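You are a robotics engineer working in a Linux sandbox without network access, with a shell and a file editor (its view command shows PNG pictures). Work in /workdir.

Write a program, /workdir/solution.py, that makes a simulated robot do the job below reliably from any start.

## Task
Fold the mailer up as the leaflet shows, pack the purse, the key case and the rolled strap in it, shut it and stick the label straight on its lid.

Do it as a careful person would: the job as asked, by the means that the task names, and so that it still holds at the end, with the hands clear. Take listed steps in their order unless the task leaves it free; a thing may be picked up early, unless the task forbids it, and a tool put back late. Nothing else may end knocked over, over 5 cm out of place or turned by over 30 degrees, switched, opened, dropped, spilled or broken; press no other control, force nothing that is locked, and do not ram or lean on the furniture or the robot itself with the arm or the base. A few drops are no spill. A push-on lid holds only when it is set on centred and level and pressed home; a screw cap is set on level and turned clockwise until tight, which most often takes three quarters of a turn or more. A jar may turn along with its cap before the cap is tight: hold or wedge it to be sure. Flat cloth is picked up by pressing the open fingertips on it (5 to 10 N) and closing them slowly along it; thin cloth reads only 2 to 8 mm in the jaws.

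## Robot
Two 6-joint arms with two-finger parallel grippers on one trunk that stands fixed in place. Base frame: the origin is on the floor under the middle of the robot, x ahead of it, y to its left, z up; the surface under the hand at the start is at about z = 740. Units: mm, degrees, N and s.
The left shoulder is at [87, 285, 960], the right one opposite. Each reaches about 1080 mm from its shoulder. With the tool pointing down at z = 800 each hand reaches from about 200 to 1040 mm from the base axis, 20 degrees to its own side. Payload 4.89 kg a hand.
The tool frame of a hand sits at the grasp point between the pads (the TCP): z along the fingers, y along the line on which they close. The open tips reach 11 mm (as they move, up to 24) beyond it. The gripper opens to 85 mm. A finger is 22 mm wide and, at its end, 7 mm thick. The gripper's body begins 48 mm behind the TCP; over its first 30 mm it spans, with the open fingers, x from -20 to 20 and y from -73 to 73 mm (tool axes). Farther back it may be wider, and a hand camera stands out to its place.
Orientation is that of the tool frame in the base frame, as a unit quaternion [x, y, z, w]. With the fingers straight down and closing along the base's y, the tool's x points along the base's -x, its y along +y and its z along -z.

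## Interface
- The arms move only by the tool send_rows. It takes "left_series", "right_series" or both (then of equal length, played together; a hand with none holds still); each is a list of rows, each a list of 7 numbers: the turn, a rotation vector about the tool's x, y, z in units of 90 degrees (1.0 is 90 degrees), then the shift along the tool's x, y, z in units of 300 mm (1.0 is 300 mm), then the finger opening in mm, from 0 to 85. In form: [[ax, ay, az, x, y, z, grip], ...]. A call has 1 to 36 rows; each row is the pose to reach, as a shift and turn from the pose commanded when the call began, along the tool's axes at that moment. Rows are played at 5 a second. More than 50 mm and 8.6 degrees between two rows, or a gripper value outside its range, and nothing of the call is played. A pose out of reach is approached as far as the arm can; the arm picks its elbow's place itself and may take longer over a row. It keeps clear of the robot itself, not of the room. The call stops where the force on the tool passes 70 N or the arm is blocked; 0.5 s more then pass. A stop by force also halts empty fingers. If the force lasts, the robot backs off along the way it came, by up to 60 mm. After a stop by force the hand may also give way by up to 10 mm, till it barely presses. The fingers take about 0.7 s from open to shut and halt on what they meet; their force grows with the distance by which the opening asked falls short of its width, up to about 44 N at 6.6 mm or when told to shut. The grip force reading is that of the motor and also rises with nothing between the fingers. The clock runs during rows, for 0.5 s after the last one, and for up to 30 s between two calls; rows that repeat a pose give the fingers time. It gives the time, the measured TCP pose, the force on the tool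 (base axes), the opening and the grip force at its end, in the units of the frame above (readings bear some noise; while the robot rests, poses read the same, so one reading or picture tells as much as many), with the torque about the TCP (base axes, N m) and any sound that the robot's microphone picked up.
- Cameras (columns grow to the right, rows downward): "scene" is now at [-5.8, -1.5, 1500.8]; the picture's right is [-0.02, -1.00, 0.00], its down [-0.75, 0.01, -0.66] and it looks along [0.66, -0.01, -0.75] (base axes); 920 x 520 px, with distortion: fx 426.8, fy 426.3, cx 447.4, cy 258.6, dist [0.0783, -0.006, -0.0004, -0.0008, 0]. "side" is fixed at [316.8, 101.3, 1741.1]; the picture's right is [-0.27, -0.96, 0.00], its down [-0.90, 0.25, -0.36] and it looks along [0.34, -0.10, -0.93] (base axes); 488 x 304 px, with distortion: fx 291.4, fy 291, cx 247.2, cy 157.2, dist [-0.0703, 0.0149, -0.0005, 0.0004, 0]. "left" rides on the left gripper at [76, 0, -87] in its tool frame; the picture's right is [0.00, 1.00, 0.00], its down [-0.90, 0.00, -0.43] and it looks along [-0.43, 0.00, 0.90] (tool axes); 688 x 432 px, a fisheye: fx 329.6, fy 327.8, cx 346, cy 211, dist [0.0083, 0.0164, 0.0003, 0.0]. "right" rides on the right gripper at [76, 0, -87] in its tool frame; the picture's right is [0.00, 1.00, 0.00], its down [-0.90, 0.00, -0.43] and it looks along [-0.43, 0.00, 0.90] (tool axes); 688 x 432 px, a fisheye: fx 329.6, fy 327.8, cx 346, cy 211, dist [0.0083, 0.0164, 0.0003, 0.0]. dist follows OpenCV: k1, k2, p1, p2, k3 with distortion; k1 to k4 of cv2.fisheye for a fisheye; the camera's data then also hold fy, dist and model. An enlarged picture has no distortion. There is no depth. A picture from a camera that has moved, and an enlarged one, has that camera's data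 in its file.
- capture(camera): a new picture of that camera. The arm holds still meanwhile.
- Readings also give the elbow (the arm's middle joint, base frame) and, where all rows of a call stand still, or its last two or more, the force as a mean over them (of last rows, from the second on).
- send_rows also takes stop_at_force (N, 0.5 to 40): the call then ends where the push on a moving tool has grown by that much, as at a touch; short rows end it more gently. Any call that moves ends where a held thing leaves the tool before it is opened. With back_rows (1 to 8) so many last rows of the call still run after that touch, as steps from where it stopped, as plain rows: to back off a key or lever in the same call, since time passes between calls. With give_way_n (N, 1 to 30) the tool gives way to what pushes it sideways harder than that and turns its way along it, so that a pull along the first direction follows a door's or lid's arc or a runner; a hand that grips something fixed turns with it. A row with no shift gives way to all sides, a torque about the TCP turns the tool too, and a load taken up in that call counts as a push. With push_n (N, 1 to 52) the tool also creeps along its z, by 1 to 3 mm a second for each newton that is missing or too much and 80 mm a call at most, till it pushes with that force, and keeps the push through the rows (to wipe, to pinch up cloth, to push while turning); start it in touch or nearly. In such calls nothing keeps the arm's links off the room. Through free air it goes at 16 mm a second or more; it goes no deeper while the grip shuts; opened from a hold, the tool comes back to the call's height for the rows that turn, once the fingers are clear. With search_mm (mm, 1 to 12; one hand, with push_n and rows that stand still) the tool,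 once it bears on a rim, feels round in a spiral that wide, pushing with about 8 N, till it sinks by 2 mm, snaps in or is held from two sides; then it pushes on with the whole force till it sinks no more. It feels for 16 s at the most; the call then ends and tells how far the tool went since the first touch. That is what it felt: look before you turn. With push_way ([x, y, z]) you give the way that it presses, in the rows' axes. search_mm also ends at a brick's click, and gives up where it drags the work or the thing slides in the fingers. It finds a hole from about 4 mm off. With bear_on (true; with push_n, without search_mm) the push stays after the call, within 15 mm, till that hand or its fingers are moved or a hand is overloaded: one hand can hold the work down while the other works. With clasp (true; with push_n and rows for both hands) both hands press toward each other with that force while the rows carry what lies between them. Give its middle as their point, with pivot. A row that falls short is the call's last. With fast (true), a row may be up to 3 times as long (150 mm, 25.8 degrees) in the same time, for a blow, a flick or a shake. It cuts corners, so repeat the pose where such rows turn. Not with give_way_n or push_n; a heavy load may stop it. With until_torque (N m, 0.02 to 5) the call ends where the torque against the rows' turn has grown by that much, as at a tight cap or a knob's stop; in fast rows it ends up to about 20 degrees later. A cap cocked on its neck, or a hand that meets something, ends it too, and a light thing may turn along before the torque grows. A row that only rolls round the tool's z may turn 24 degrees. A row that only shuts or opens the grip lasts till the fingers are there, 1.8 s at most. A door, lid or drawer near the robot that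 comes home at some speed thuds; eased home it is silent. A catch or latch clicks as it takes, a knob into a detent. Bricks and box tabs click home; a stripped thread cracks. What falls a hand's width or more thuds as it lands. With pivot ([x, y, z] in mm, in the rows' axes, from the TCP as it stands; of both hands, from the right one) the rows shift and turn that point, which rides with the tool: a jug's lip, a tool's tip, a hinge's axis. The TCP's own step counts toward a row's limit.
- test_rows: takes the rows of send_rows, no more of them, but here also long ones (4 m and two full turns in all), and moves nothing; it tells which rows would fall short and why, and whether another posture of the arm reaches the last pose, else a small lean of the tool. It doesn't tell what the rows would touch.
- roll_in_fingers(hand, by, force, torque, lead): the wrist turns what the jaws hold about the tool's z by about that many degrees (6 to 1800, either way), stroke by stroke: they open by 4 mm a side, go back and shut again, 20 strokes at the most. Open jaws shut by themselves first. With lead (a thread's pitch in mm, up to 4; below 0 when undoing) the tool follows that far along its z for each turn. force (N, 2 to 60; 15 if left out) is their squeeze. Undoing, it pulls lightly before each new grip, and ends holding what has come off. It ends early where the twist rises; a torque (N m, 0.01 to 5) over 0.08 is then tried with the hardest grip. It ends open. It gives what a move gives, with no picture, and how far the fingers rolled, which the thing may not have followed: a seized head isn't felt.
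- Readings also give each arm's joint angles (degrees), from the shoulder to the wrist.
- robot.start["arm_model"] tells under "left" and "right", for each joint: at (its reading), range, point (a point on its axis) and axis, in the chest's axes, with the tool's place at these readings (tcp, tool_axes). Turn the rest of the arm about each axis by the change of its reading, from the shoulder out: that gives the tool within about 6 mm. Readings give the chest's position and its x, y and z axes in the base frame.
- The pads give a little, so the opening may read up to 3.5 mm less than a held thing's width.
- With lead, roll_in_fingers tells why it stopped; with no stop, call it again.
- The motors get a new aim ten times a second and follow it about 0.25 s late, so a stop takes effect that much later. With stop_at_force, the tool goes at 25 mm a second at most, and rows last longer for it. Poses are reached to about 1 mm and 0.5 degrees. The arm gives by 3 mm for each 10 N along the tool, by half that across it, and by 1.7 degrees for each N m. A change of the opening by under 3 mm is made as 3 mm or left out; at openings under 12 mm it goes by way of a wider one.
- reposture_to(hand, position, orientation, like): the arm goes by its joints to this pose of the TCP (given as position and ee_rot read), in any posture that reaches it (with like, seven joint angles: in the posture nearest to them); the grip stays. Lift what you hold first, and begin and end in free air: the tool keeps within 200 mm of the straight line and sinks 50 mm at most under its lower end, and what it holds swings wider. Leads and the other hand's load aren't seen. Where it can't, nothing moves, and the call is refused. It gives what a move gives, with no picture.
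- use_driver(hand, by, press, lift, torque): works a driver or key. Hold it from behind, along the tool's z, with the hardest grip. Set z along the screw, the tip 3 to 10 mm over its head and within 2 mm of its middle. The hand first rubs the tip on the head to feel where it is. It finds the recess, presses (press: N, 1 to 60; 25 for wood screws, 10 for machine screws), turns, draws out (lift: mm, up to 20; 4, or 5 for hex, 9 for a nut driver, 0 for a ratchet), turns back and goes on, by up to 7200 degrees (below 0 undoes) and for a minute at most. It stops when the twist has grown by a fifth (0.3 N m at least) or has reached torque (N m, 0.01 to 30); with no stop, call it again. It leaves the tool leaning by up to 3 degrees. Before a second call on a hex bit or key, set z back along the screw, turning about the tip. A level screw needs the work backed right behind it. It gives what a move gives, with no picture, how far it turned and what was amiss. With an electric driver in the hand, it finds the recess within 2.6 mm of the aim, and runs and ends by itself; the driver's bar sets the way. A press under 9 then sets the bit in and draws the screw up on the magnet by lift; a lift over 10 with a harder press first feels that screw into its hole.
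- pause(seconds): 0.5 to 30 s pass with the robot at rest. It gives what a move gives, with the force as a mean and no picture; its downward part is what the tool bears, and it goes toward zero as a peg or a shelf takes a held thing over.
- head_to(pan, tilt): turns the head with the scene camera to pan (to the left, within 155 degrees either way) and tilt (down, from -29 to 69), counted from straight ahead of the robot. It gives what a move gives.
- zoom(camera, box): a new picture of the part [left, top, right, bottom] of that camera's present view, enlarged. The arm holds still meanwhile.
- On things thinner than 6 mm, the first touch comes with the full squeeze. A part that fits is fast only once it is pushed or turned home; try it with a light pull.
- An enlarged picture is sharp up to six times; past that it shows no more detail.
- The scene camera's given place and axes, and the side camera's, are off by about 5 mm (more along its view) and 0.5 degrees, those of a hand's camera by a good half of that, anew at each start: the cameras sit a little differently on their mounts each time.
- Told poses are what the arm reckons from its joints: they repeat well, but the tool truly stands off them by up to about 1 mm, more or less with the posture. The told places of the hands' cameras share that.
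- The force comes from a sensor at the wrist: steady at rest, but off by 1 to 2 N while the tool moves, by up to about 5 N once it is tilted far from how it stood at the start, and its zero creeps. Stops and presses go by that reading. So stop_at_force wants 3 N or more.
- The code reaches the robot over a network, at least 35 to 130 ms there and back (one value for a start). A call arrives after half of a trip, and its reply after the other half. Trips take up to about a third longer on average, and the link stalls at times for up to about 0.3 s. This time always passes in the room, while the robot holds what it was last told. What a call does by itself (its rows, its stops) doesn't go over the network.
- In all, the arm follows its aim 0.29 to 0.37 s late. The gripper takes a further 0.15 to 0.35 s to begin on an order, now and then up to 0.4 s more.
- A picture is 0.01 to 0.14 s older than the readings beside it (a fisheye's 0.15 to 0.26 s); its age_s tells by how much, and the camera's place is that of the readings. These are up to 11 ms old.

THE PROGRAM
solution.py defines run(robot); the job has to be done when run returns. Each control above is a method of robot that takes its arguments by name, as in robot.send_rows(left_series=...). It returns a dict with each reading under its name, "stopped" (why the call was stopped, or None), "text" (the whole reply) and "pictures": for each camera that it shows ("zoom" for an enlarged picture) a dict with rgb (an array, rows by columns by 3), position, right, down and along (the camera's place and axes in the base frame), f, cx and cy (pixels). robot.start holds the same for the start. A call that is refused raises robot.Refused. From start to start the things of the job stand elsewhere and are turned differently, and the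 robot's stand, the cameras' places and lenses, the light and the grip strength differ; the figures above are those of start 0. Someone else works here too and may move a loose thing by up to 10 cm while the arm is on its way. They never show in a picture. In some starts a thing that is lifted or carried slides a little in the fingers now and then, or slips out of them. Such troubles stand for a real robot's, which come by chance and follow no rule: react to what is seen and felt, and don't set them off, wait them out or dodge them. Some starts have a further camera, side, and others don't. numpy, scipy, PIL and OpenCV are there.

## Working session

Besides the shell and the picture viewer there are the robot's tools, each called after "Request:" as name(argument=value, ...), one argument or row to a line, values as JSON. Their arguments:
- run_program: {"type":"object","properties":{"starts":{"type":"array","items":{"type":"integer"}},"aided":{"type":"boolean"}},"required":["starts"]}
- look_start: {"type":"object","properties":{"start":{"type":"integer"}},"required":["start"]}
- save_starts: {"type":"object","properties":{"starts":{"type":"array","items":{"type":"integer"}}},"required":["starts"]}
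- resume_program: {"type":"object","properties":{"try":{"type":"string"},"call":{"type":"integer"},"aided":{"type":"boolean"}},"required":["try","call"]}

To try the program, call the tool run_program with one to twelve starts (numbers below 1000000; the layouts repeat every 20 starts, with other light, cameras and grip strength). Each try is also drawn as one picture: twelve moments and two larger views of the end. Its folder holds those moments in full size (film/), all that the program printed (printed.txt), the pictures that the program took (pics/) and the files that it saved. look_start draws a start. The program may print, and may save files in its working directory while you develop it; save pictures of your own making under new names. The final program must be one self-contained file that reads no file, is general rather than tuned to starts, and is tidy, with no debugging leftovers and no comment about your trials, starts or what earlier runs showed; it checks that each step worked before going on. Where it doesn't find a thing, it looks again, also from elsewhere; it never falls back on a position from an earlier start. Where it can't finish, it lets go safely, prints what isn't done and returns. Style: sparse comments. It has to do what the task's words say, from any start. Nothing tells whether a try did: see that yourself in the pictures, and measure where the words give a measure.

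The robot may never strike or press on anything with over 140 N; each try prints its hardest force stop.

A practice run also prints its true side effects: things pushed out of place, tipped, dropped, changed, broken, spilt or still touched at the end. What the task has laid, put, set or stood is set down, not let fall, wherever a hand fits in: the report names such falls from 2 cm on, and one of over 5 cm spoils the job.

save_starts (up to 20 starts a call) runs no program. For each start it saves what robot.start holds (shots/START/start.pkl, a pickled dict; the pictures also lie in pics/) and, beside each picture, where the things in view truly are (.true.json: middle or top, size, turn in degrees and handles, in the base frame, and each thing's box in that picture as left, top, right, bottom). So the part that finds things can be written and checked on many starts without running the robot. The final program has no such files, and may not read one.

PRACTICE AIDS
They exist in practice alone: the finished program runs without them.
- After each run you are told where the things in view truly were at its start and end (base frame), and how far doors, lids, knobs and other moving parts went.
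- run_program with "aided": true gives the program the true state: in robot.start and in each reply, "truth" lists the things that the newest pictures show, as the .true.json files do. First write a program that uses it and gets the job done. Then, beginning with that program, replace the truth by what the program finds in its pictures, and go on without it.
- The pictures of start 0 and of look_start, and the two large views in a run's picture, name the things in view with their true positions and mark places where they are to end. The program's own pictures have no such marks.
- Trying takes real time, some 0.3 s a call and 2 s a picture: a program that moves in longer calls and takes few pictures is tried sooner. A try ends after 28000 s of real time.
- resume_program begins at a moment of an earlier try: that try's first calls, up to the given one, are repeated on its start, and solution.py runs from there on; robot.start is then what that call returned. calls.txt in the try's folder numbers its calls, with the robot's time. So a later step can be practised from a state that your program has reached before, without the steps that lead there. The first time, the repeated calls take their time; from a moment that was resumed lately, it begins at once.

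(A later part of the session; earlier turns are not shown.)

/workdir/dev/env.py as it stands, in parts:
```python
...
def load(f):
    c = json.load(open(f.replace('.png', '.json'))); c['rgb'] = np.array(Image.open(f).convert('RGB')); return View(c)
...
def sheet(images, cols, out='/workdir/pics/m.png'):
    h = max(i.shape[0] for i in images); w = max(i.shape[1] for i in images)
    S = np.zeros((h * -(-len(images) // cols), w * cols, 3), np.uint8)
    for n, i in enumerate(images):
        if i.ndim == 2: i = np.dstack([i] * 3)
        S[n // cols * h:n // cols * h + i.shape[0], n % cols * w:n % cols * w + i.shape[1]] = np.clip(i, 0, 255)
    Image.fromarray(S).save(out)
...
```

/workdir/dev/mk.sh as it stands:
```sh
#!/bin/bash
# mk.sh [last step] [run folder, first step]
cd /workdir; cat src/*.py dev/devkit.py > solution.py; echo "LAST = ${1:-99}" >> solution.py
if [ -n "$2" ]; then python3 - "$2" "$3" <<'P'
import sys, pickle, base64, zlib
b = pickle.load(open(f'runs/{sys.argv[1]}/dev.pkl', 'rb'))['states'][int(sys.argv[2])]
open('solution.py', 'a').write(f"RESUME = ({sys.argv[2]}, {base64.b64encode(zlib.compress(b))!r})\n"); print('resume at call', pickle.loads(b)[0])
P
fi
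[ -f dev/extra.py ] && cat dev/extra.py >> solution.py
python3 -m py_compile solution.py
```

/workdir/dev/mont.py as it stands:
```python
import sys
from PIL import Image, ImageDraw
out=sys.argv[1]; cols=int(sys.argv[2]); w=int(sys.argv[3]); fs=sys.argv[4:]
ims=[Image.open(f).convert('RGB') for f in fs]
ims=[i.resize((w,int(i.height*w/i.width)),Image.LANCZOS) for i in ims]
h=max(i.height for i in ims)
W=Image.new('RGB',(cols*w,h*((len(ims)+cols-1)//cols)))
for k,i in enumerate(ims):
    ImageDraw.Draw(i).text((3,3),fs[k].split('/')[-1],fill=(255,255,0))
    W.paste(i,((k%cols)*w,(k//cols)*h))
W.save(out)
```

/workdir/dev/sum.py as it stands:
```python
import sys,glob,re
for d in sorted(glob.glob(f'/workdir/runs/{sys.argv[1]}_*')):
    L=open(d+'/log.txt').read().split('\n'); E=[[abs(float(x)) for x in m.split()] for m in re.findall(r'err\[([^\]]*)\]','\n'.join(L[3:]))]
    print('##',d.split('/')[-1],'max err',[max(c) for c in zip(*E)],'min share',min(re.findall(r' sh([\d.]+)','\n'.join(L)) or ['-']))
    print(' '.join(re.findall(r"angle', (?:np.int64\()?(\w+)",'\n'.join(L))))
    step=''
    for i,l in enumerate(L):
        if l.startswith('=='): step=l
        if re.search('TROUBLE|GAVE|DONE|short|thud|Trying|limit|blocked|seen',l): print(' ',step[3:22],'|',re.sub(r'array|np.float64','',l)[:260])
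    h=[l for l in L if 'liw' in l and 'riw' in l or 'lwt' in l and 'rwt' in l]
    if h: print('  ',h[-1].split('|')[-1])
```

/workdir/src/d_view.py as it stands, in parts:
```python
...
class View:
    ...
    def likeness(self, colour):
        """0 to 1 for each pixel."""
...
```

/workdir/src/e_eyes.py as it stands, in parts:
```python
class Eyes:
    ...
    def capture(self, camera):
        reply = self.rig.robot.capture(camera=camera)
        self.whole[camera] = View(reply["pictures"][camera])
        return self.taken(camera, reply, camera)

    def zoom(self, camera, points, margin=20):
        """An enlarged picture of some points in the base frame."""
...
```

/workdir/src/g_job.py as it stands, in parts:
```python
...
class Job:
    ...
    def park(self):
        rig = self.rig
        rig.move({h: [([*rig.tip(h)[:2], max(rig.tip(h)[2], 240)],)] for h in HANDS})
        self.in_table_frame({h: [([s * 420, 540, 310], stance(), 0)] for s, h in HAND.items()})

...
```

```bash
cd /workdir; ls runs | tail -8; ls runs/061_start8 runs/061_start8/film; python3 dev/sum.py 061 | cut -c1-200
```

```text
058_start12
058_start19
059_start12
060_start12
061_start1
061_start12
061_start16
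061_start8
runs/061_start8:
calls.txt
dev.pkl
film
film.png
log.txt
moves.txt
pics
printed.txt
solution.py

runs/061_start8/film:
00_0s.png
01_30s.png
02_41s.png
03_70s.png
04_114s.png
05_179s.png
06_237s.png
07_336s.png
08_359s.png
09_445s.png
10_519s.png
11_591s.png
## 061_start1 max err [1.6, 1.6, 0.6] min share 0.52
86 84 84 82 84 42 96 96 90
  14 pack the purse c |   end ('seen', ((([-36. , -14.8,   0. ]), (-90.17678037534559)), (0.7105263157894737)))
  15 pack the key cas |   end ('seen', ((([ 0.8, 32.1,  0. ]), (0.2619777337345113)), (0.6953125)))
  16 pack the rolled  |   end ('seen', ((([ 33.9, -15.1,   0. ]), (-94.09954578287322)), (0.6160714285714286)))
  21 stick on the lab | DONE 617.5
    lfe=90 liw=86 llw=94 low=90 lwt=93 rfe=90 riw=87 rlw=95 row=90 rwt=92
## 061_start12 max err [2.0, 1.9, 0.6] min share 0.50
86 86 84 82 86 42 94 94 90
  14 pack the purse c |   end ('seen', ((([-38.7, -12.1,   0. ]), (-89.77991308267784)), (0.7105263157894737)))
  15 pack the key cas |   end ('seen', ((([-0.9, 33.8,  0. ]), (0.4173609965364449)), (0.6171875)))
  16 pack the rolled  |   end ('seen', ((([ 33.9, -14.9,   0. ]), (-83.58947097957024)), (0.6106194690265486)))
  21 stick on the lab |     #214 > right hand would fall short: row 1, 2, 3, 4, 5, 6 (row 1: the arm would meet the robot's body; short by 70.0 mm and 16.0 degrees; no clear posture reaches the last p
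  21 stick on the lab |     #215 > right hand would fall short: row 1, 2, 3, 4, 5, 6 (row 1: the arm would meet the robot's body; short by 69.0 mm and 18.0 degrees; another posture of the arm reaches 
  21 stick on the lab |     #216 > right hand would fall short: row 1, 2, 3, 4, 5, 6 (row 1: the arm would meet the robot's body; short by 72.0 mm and 19.0 degrees; another posture of the arm reaches 
  21 stick on the lab | DONE 582.8
    lbe=90 low=90 lwt=93 rwt=92
## 061_start16 max err [2.0, 1.7, 0.7] min share 0.44
86 84 86 84 86 44 94 94 90
  14 pack the purse c |   end ('seen', ((([-37.2, -12.9,   0. ]), (-90.290338216942)), (0.7348484848484849)))
  15 pack the key cas |   end ('seen', ((([ 0.3, 32.1,  0. ]), (0.7523815811024406)), (0.4765625)))
  16 pack the rolled  |   end ('seen', ((([ 33.9, -15.9,   0. ]), (-85.9262338960219)), (0.631578947368421)))
  21 stick on the lab | DONE 590.3
    lbe=90 liw=86 llw=93 low=90 lwt=93 rwt=92
## 061_start8 max err [1.0, 1.3, 0.6] min share 0.59
86 84 84 82 86 42 96 96 90
  14 pack the purse c |   end ('seen', ((([-37.4, -17.2,   0. ]), (-88.88667524709138)), (0.7168141592920354)))
  15 pack the key cas |   end ('seen', ((([ 0.2, 31.4,  0. ]), (0.8028013354509653)), (0.625)))
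  16 pack the rolled  |   end ('seen', ((([ 34.5, -15.3,   0. ]), (-106.37495532359975)), (0.6339285714285714)))
  21 stick on the lab | DONE 591.3
    lwt=93 rwt=94
```

```bash
cd /workdir && cat dev/env.py; cat runs/061_start8/log.txt | cut -c1-220 | tail -70
```

```text
import glob, json, pickle
from PIL import Image
for _f in sorted(glob.glob('/workdir/src/*.py')): exec(compile(open(_f).read(), _f, 'exec'))
np.set_printoptions(precision=1, suppress=True, linewidth=200)
def load(f):
    c = json.load(open(f.replace('.png', '.json'))); c['rgb'] = np.array(Image.open(f).convert('RGB')); return View(c)
def things(k):
    T = {}
    for f in glob.glob(f'/workdir/shots/{k}/pics/*.true.json'):
        for t in json.load(open(f))['things']: T[t['name']] = t
    return T
def sheet(images, cols, out='/workdir/pics/m.png'):
    h = max(i.shape[0] for i in images); w = max(i.shape[1] for i in images)
    S = np.zeros((h * -(-len(images) // cols), w * cols, 3), np.uint8)
    for n, i in enumerate(images):
        if i.ndim == 2: i = np.dstack([i] * 3)
        S[n // cols * h:n // cols * h + i.shape[0], n % cols * w:n % cols * w + i.shape[1]] = np.clip(i, 0, 255)
    Image.fromarray(S).save(out)
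def overlay(v,faces,col=None):
    im=v.rgb.copy() if col is None else np.dstack([v.likeness(col)*255]*3).astype(np.uint8)
    for f in faces:
        for q in v.project(f):
            if abs(q).max()<5000: cv2.circle(im,(int(round(q[0])),int(round(q[1]))),1,(255,0,255),-1)
    return im
LAY=json.load(open('/workdir/dev/layouts.json'))
def calibrated(d,k):
    e=Eyes.__new__(Eyes); e.fix={c:np.zeros(6) for c in ('scene',*HANDS)}; e.tint={c:np.zeros(2) for c in e.fix}
    m=LAY[str(k%20)]['T']['mailer']; place=np.array([*m['centre'][:2],m['yaw']])
    looks=list(zip(['scene','left','left','right','right'],[load(f) for f in sorted(glob.glob(d+'/pics/*zoom.png'))[:5]]))
    for c,v in looks: e.balance(c,v,*place[:2])
    ok=e.calibrate(looks,place+[-16,9,.7]); return e,ok,place,looks
def run_looks(d):
    D=pickle.load(open(f'/workdir/runs/{d}/dev.pkl','rb')); pics=sorted(f for f in glob.glob(f'/workdir/runs/{d}/pics/*.png') if '/000_' not in f)
    for L in D['looks']: L['file']=pics[L['npic']-1] if L['npic']<=len(pics) else None
    return D['looks']
def look_view(L):
    v=load(L['file']); v.tint=np.float32(L['tint']['scene']); return v.corrected(L['fix']['scene'])
TN={'front wall':'front','back wall':'back','lid':'lid','tuck flap':'tuck',**{f'{s} {a}':f'{s} {b}' for s in('left','right') for a,b in [('front ear',)*2,('back ear',)*2,('outer wall','outer'),('wall top','top'),('inner wall','inner'),('lid wing','wing')]}}
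def true_folds(L): return {**L['folds'],**{TN[n[7:]]:t['now'] for n,t in L['truth'].items() if 'now' in t and n[7:] in TN}}
def true_place(L): m=L['truth']['mailer']; return np.array([*m['centre'][:2],m['yaw']])
def crop(im,v,faces,pad=25):
    q=v.project(np.vstack(faces)); a=np.maximum(q.min(0)-pad,0).astype(int); b=(q.max(0)+pad).astype(int); return im[a[1]:b[1],a[0]:b[0]]
  end ('angle', np.int64(84))
== 5 fold in the right back ear call 78 t180
  look#81 expect [612.7 -30.7 -89.8] err[-0.3  0.7  0.2] sh0.65 f~90 b~82  | bw=81 fw=90 lbe=-13 lfe=-8 rfe=84
  end ('angle', np.int64(84))
== 6 fold in the left front ear call 81 t191
  look#84 hold [612.8 -30.7 -89.8] err[-0.3  0.8  0.2] sh0.80 f~85 b~82  | lfe=-8 rfe=84
  look#87 expect [612.3 -31.3 -89.7] err[0.3 1.3 0.3] sh0.64 f~91 b~81  | bw=81 fw=90 lfe=82 rbe=85 rfe=84
  end ('angle', np.int64(82))
== 7 fold in the left back ear call 87 t210
  look#90 expect [612.1 -31.6 -89.6] err[0.6 1.1 0.4] sh0.69 f~91 b~79  | bw=79 fw=90 lfe=82 rbe=85 rfe=84
  end ('angle', np.int64(86))
== 8 stand the back wall upright call 90 t222
  look#92 stand_back [612.3 -31.7 -89.6] err[0.7 0.3 0.4] sh0.68 f~90 b~87  | bw=86 fw=90 lfe=82 rbe=85 rfe=84
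  end
== 9 raise the left side call 92 t228
  look#94 raise_side [612.3 -32.  -89.9] err[1.  1.3 0.1] sh0.66 f~90 b~85 l~38  | bw=85 fw=90 lfe=85 rbe=85 rfe=84
  end
== 10 raise the right side call 94 t237
  look#97 hold [612.4 -31.6 -89.6] err[-0.4  0.4  0.4] sh0.84 f~85 b~86 l~38  | lfe=82 low=38 rfe=84
  look#100 raise_side [613.4 -30.8 -89.7] err[-0.2  0.4  0.3] sh0.65 f~89 b~84 l~37 r~38  | bw=83 fw=90 lbe=86 lfe=85 low=37
  end
== 11 roll in the right side call 100 t257
    #104 > heard: click, click
  look#109 roll_in [613.2 -31.2 -89.4] err[0.2 0.2 0.6] sh0.65 b~89 l~37  | bw=88 fw=90 lbe=86 lfe=85 low=36 rfe=90
  end
== 12 roll in the left side call 109 t285
  look#112 hold [613.2 -31.2 -89.5] err[0.2 0.2 0.5] sh0.87 b~89 l~37  | lfe=85 low=36 rfe=90 riw=86 row=90 rwt=94
    #116 > stopped in row 10 (left hand): the held thing left the tool; the commanded pose is now the
    #118 > heard: click, click
  look#123 roll_in [612.8 -30.2 -89.9] err[-0.8  0.8  0.1] sh0.66 b~90  | bw=89 fw=90 lfe=90 rbe=90 rfe=90 riw=86 row=90 rwt=94
  end
== 13 move the box back from the edge call 123 t325
  look#125 carry [654.7   8.  -89.8] err[-0.   0.7  0.2] sh0.68 b~90  | bw=89 fw=90 lfe=90 rbe=90 rfe=90 riw=86 row=90 rwt=94
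  look#130 find_all [654.9   7.7 -89.7] err[0.3 0.9 0.3] sh0.79 b~90  | lwt=93
  end
== 14 pack the purse call 135 t336
    #143 > stopped in row 2 (left hand): the force on the tool changed by as much as was asked; the c
  look#147 pack [655.1   7.6 -89.7] err[-0.6  0.1  0.3] sh0.77 b~90  | fw=90 lbe=90 lfe=90 liw=86 low=90 lwt=93
  end ('seen', ((array([-37.4, -17.2,   0. ]), np.float64(-88.88667524709138)), np.float64(0.7168141592920354)))
== 15 pack the key case call 147 t366
    #155 > stopped in row 2 (left hand): the force on the tool changed by as much as was asked; the c
  look#159 pack [655.4   7.5 -89.6] err[-0.5  0.4  0.4] sh0.78 b~90  | fw=90 lbe=90 lfe=90 liw=86 low=90 lwt=93
  end ('seen', ((array([ 0.2, 31.4,  0. ]), np.float64(0.8028013354509653)), np.float64(0.625)))
== 16 pack the rolled strap call 159 t386
    #167 > stopped in row 2 (left hand): the force on the tool changed by as much as was asked; the c
  look#171 pack [655.5   7.5 -89.7] err[-0.5  0.5  0.3] sh0.79 b~90  | fw=90 lbe=90 lfe=90 liw=86 low=90 lwt=93
  end ('seen', ((array([ 34.5, -15.3,   0. ]), np.float64(-106.37495532359975)), np.float64(0.6339285714285714)))
== 17 fold the tuck flap call 171 t408
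  look#173 hold [655.5   7.6 -89.7] err[-0.6  0.5  0.3] sh0.78 b~90  | bw=89 fw=90 lbe=90 lfe=90 liw=86 low=90 lwt=93
  look#175 fold_tuck [656.    7.2 -89.7] err[-0.2 -0.   0.3] sh0.65 b~90  | bw=89 fw=90 lbe=90 lfe=90 liw=86 low=90 lwt=93 rfe=90 riw=86
  look#179 expect [655.8   7.2 -89.8] err[-0.2  0.8  0.2] sh0.65 b~89 t~43  | bw=89 fw=90 lbe=90 lfe=90 liw=86 low=90 lwt=93 rfe=90 riw=86
  end ('angle', np.int64(42))
== 18 fold the right wing call 179 t433
  look#180 fold_wing [655.8   7.2 -89.7] err[-0.2  0.8  0.3] sh0.66 b~89 t~43  | bw=89 fw=90 lbe=90 lfe=90 liw=86 low=90 lwt=93 rfe=90 riw=86
  look#184 expect [655.6   6.9 -89.8] err[0.1 0.6 0.2] sh0.60 b~87 t~44  | bw=89 fw=90 lbe=90 lfe=90 liw=86 low=90 lwt=93 rfe=90 riw=86
  end ('angle', np.int64(96))
== 19 fold the left wing call 184 t449
  look#187 hold [655.9   7.2 -89.8] err[-0.2  0.9  0.2] sh0.70 b~88 t~41  | lfe=90 liw=86 low=90 lwt=93 rfe=90 riw=86 rlw=95 row=90 rwt=94
  look#189 fold_wing [655.7   7.7 -90.1] err[-0.7  0.7 -0.1] sh0.66 b~89 t~41  | bw=89 fw=90 lfe=90 rbe=90 rfe=90 riw=86 rlw=95 row=90 rwt=94
  look#193 expect [655.6   7.7 -90. ] err[-0.7  0.6 -0. ] sh0.63 b~87 t~45  | bw=89 fw=90 lfe=90 rbe=90 rfe=90 riw=86 rlw=94 row=90 rwt=94
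  end ('angle', np.int64(96))
== 20 shut the lid call 193 t476
  look#195 shut [657.7   6.9 -88.9] err[-0.9  0.7  0.1] sh0.72 b~85 t~52  | lfe=90 liw=86 llw=95 low=90 lwt=93 rfe=90 riw=86 rlw=94 row=90 rwt=94
  look#202 expect [653.7   6.3 -88.7] err[-0.4 -0.2  0.3] sh0.61 l~114  | lfe=90 liw=86 llw=95 low=90 lwt=93 rfe=90 riw=86 rlw=94 row=90 rwt=94
  end ('angle', np.int64(90))
== 21 stick on the label call 202 t513
  look#205 stick_label [653.8   6.3 -88.6] err[-0.3 -0.2  0.4] sh0.62 l~117  | lwt=93 rwt=94
  look#244 stick_label [654.    5.9 -88.7] err[ 0.1 -0.   0.3] sh0.61 l~114  | lwt=93
  end
DONE 591.3
```

View /workdir/runs/061_start8/film.png

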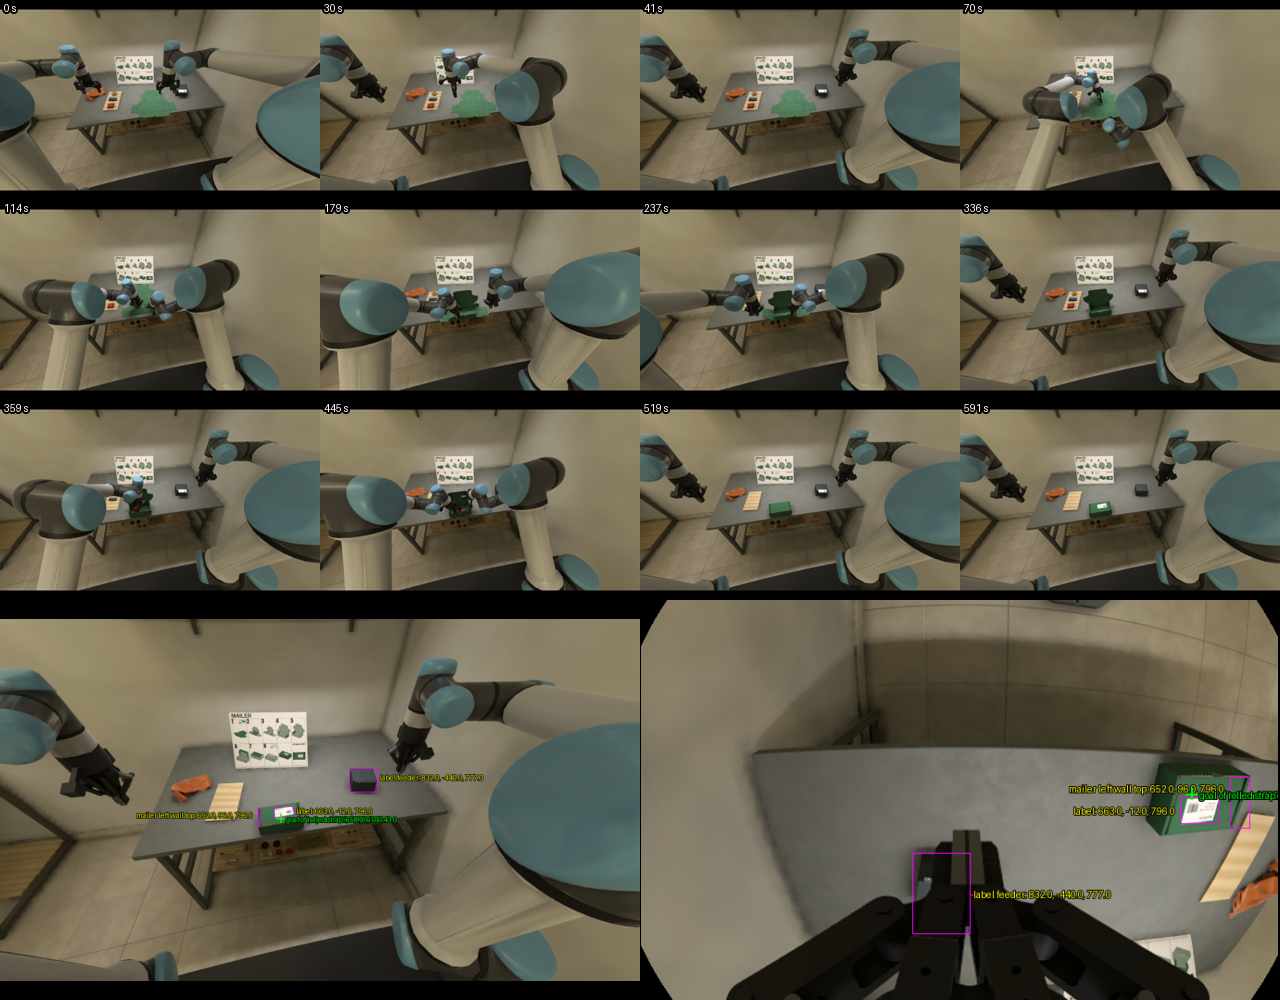

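View /workdir/start0/pics/000_scene.png

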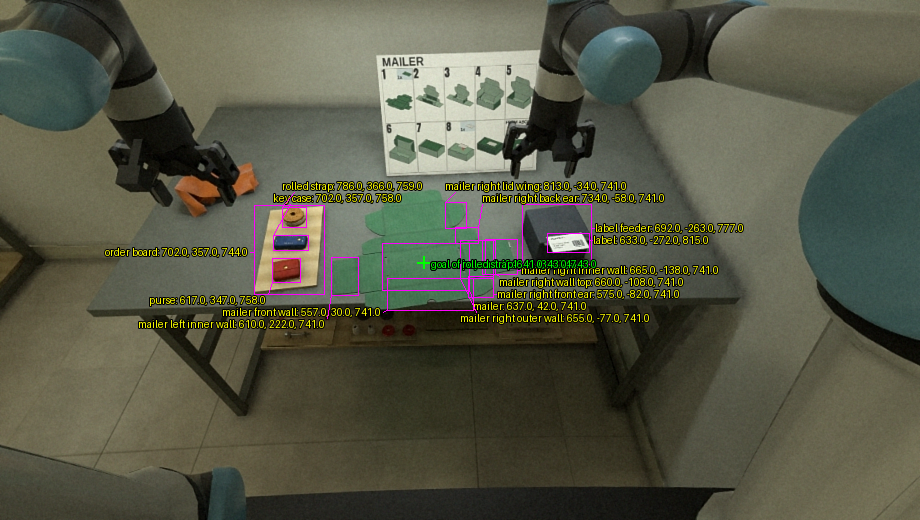

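```bash
cd /workdir && ls pics | head -50; ls runs | head -12; for d in runs/001* runs/002*; do echo $d; ls $d/pics | head -30; done
```

```text
m.png
ov0.png
ov1.png
ov2.png
ov3.png
002_start0
003_start0
004_start0
005_start0
006_start0
007_start0
008_start0
009_start0
010_start0
011_start0
012_start0
013_start9
runs/001*
runs/002_start0
000_left.json
000_left.png
000_right.json
000_right.png
000_scene.json
000_scene.png
000_side.json
000_side.png
001_zoom.json
001_zoom.png
002_zoom.json
002_zoom.png
003_zoom.json
003_zoom.png
004_zoom.json
004_zoom.png
005_zoom.json
005_zoom.png
006_zoom.json
006_zoom.png
007_zoom.json
007_zoom.png
008_zoom.json
008_zoom.pngls: cannot access 'runs/001*/pics': No such file or directory
```

```bash
cd /workdir && python3 dev/mont.py pics/m.png 4 400 runs/002_start0/pics/00[1-9]_zoom.png runs/002_start0/pics/01*_zoom.png 2>&1; ls runs/002_start0/pics | wc -l
```

```text
Traceback (most recent call last):
  File "/workdir/dev/mont.py", line 4, in <module>
    ims=[Image.open(f).convert('RGB') for f in fs]
         ~~~~~~~~~~^^^
FileNotFoundError: [Errno 2] No such file or directory: 'runs/002_start0/pics/01*_zoom.png'
24
```

View /workdir/pics/m.png

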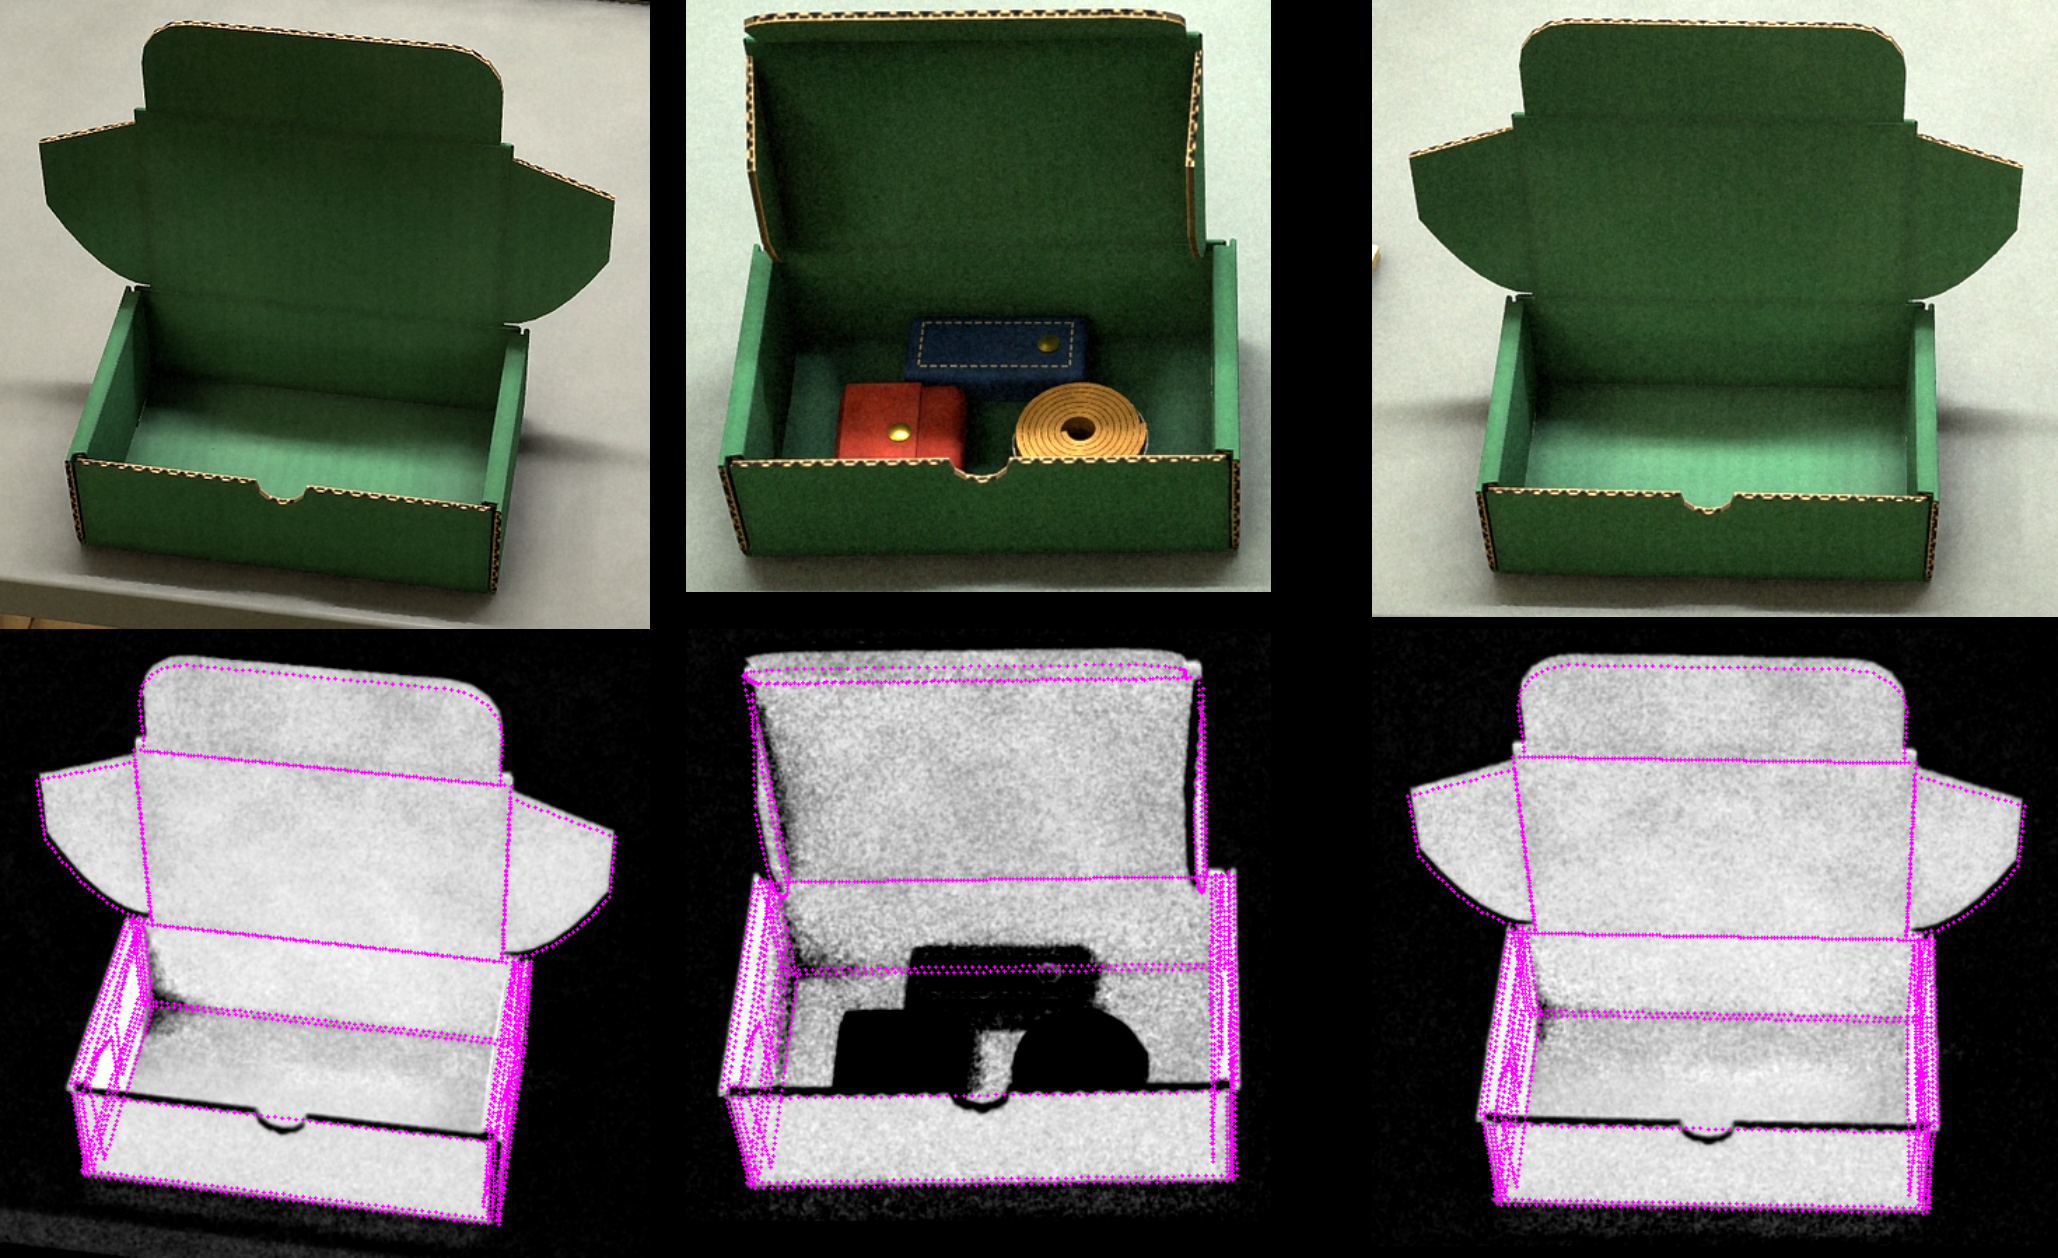

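```bash
cd /workdir && python3 dev/mont.py pics/m.png 4 380 runs/002_start0/pics/00[1-8]_zoom.png && echo ok
```

```text
ok
```

View /workdir/pics/m.png

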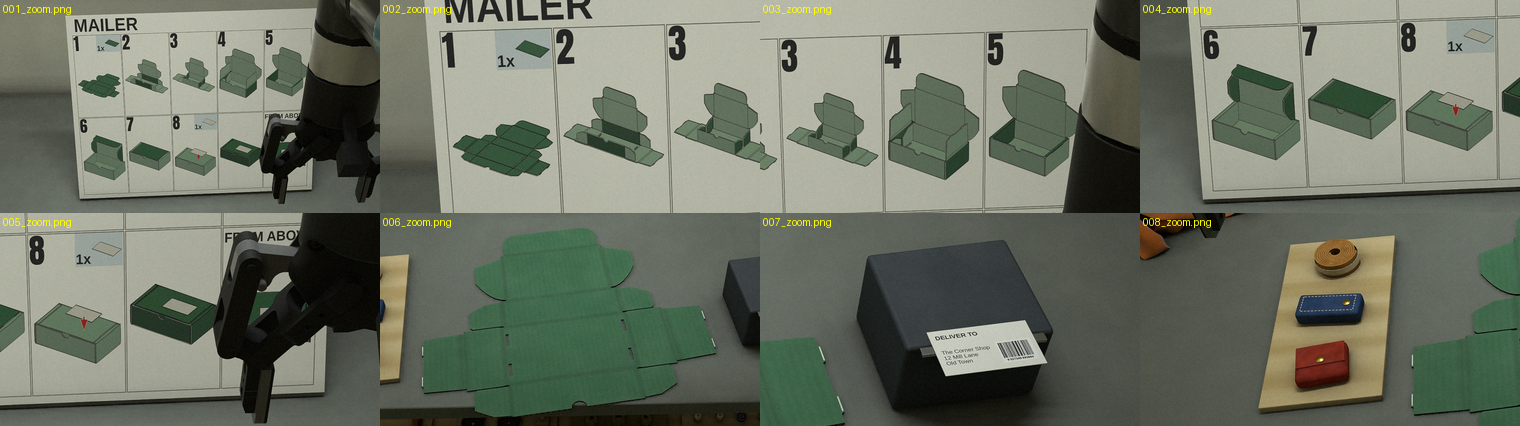

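```bash
cd /workdir && cat > dev/extra.py <<'E'
def run(robot):
    job = Job(robot); job.park()
    r = robot.capture(camera='scene')
    T = {t['name']: t for t in r['truth']}
    print(list(T))
    L = [t for n, t in T.items() if 'leaflet' in n]
    print(L)
    robot.zoom(camera='scene', box=[440, 110, 550, 180])
    robot.zoom(camera='scene', box=[495, 115, 545, 170])
E
dev/mk.sh
```

```text
(no output)
```

Request:
run_program(
  starts=[0],
  aided=true,
)

```text
start 0: the program ran to its end; ended at 4 s after 5 calls; force stops 0; side effects: none; picture: runs/062_start0/film.png
truly, at the start (base frame, mm): mailer middle [637.0, 42.0, 741.0], turned -81.0 degrees; purse middle [617.0, 347.0, 758.0], turned -77.0 degrees; mailer inside top [641.0, 43.0, 743.0], turned -81.0 degrees; key case middle [702.0, 357.0, 758.0], turned -88.0 degrees; rolled strap middle [786.0, 366.0, 759.0], turned 97.0 degrees; label middle [633.0, -272.0, 815.0], turned -82.0 degrees; label feeder middle [692.0, -263.0, 777.0], turned -82.0 degrees; mailer right inner wall middle [665.0, -138.0, 741.0], turned to 0.0 degrees (shut 90.0, open 0.0); mailer right wall top middle [660.0, -108.0, 741.0], turned to 0.0 degrees (shut 90.0, open 0.0); mailer right front ear middle [575.0, -82.0, 741.0], turned to -0.0 degrees (shut 90.0, open 0.0); mailer right outer wall middle [655.0, -77.0, 741.0], turned to -0.0 degrees (shut 90.0, open 0.0); mailer right back ear middle [734.0, -58.0, 741.0], turned to 0.0 degrees (shut 90.0, open 0.0); mailer front wall middle [557.0, 30.0, 741.0], turned to -0.0 degrees (shut 90.0, open 0.0); mailer left inner wall middle [610.0, 222.0, 741.0], turned to 0.0 degrees (shut 90.0, open 0.0); order board middle [702.0, 357.0, 744.0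], turned -83.0 degrees; mailer right lid wing middle [813.0, -34.0, 741.0], turned to 0.0 degrees (shut 90.0, open 0.0)
truly, at the end (base frame, mm): mailer middle [637.0, 42.0, 741.0], turned -81.0 degrees; purse middle [617.0, 347.0, 758.0], turned -77.0 degrees; mailer inside top [641.0, 43.0, 743.0], turned -81.0 degrees; key case middle [702.0, 357.0, 758.0], turned -88.0 degrees; rolled strap middle [786.0, 366.0, 759.0], turned 97.0 degrees; label middle [633.0, -272.0, 815.0], turned -82.0 degrees; label feeder middle [692.0, -263.0, 777.0], turned -82.0 degrees; order board middle [702.0, 357.0, 744.0], turned -83.0 degrees; mailer left inner wall middle [610.0, 222.0, 741.0], turned to 0.0 degrees (shut 90.0, open 0.0); mailer left wall top middle [614.0, 192.0, 741.0], turned to 0.0 degrees (shut 90.0, open 0.0); mailer left outer wall middle [619.0, 162.0, 741.0], turned to -0.0 degrees (shut 90.0, open 0.0); mailer left front ear middle [541.0, 142.0, 741.0], turned to -0.0 degrees (shut 90.0, open 0.0); mailer left back ear middle [699.0, 166.0, 741.0], turned to 0.0 degrees (shut 90.0, open 0.0)
truly, parts that move: mailer right inner wall turns from 90 (shut) to 0 (open) degrees: 0 at the start, 0 to 0 on the way, 0 at the end; mailer right wall top turns from 90 (shut) to 0 (open) degrees: 0 at the start, 0 to 0 on the way, 0 at the end; mailer right front ear turns from 90 (shut) to 0 (open) degrees: -0 at the start, -0 to -0 on the way, -0 at the end; mailer right outer wall turns from 90 (shut) to 0 (open) degrees: -0 at the start, -0 to -0 on the way, -0 at the end; mailer right back ear turns from 90 (shut) to 0 (open) degrees: 0 at the start, 0 to 0 on the way, 0 at the end; mailer front wall turns from 90 (shut) to 0 (open) degrees: -0 at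 the start, -0 to -0 on the way, -0 at the end; mailer left inner wall turns from 90 (shut) to 0 (open) degrees: 0 at the start, 0 to 0 on the way, 0 at the end; mailer right lid wing turns from 90 (shut) to 0 (open) degrees: 0 at the start, 0 to 0 on the way, 0 at the end
['mailer', 'purse', 'mailer inside', 'key case', 'rolled strap', 'label', 'label feeder', 'order board', 'mailer left inner wall', 'mailer left wall top', 'mailer left outer wall', 'mailer left front ear', 'mailer left back ear']
[]
```

```bash
cd /workdir && rm dev/extra.py; ls runs/062_start0/pics/*.png; python3 dev/mont.py pics/m.png 2 800 runs/062_start0/pics/*_zoom.png && echo ok
```

```text
runs/062_start0/pics/000_left.png
runs/062_start0/pics/000_right.png
runs/062_start0/pics/000_scene.png
runs/062_start0/pics/000_side.png
runs/062_start0/pics/003_scene.png
runs/062_start0/pics/004_zoom.png
runs/062_start0/pics/005_zoom.png
ok
```

View /workdir/pics/m.png

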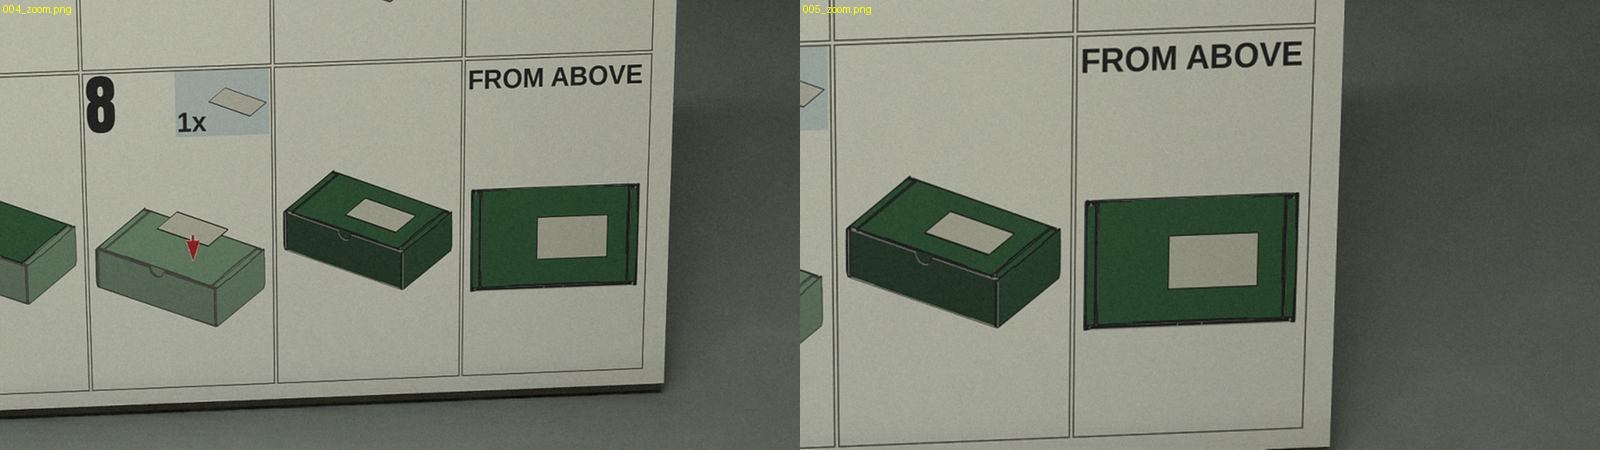

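```bash
cd /workdir && cat > dev/t17.py <<'E'
exec(open('dev/env.py').read())
ims=[]
for k in range(20):
    f=glob.glob(f'shots/{k}/pics/*scene.png')[0]; v=load(f)
    g=v.rgb.min(2).astype(np.float32); m=(g>0.75*np.percentile(g[:300],99.5)).astype(np.uint8); m[330:]=0
    m=cv2.morphologyEx(m,cv2.MORPH_OPEN,np.ones((3,3)))
    n,l,st,c=cv2.connectedComponentsWithStats(m)
    # leaflet: blob with the most dark-green pixels inside its box
    gr=v.likeness('green')
    best=max(range(1,n),key=lambda i:(st[i,4]>800)*gr[st[i,1]:st[i,1]+st[i,3],st[i,0]:st[i,0]+st[i,2]].mean()*(st[i,2]<220))
    x,y,w,h=st[best,:4]
    im=v.rgb[max(0,y+h-70):y+h+5,max(0,x+w-85):x+w+15]
    ims.append(cv2.resize(im,(300,225),interpolation=cv2.INTER_CUBIC))
sheet(ims,5)
E
python3 dev/t17.py
```

```text
(no output)
```

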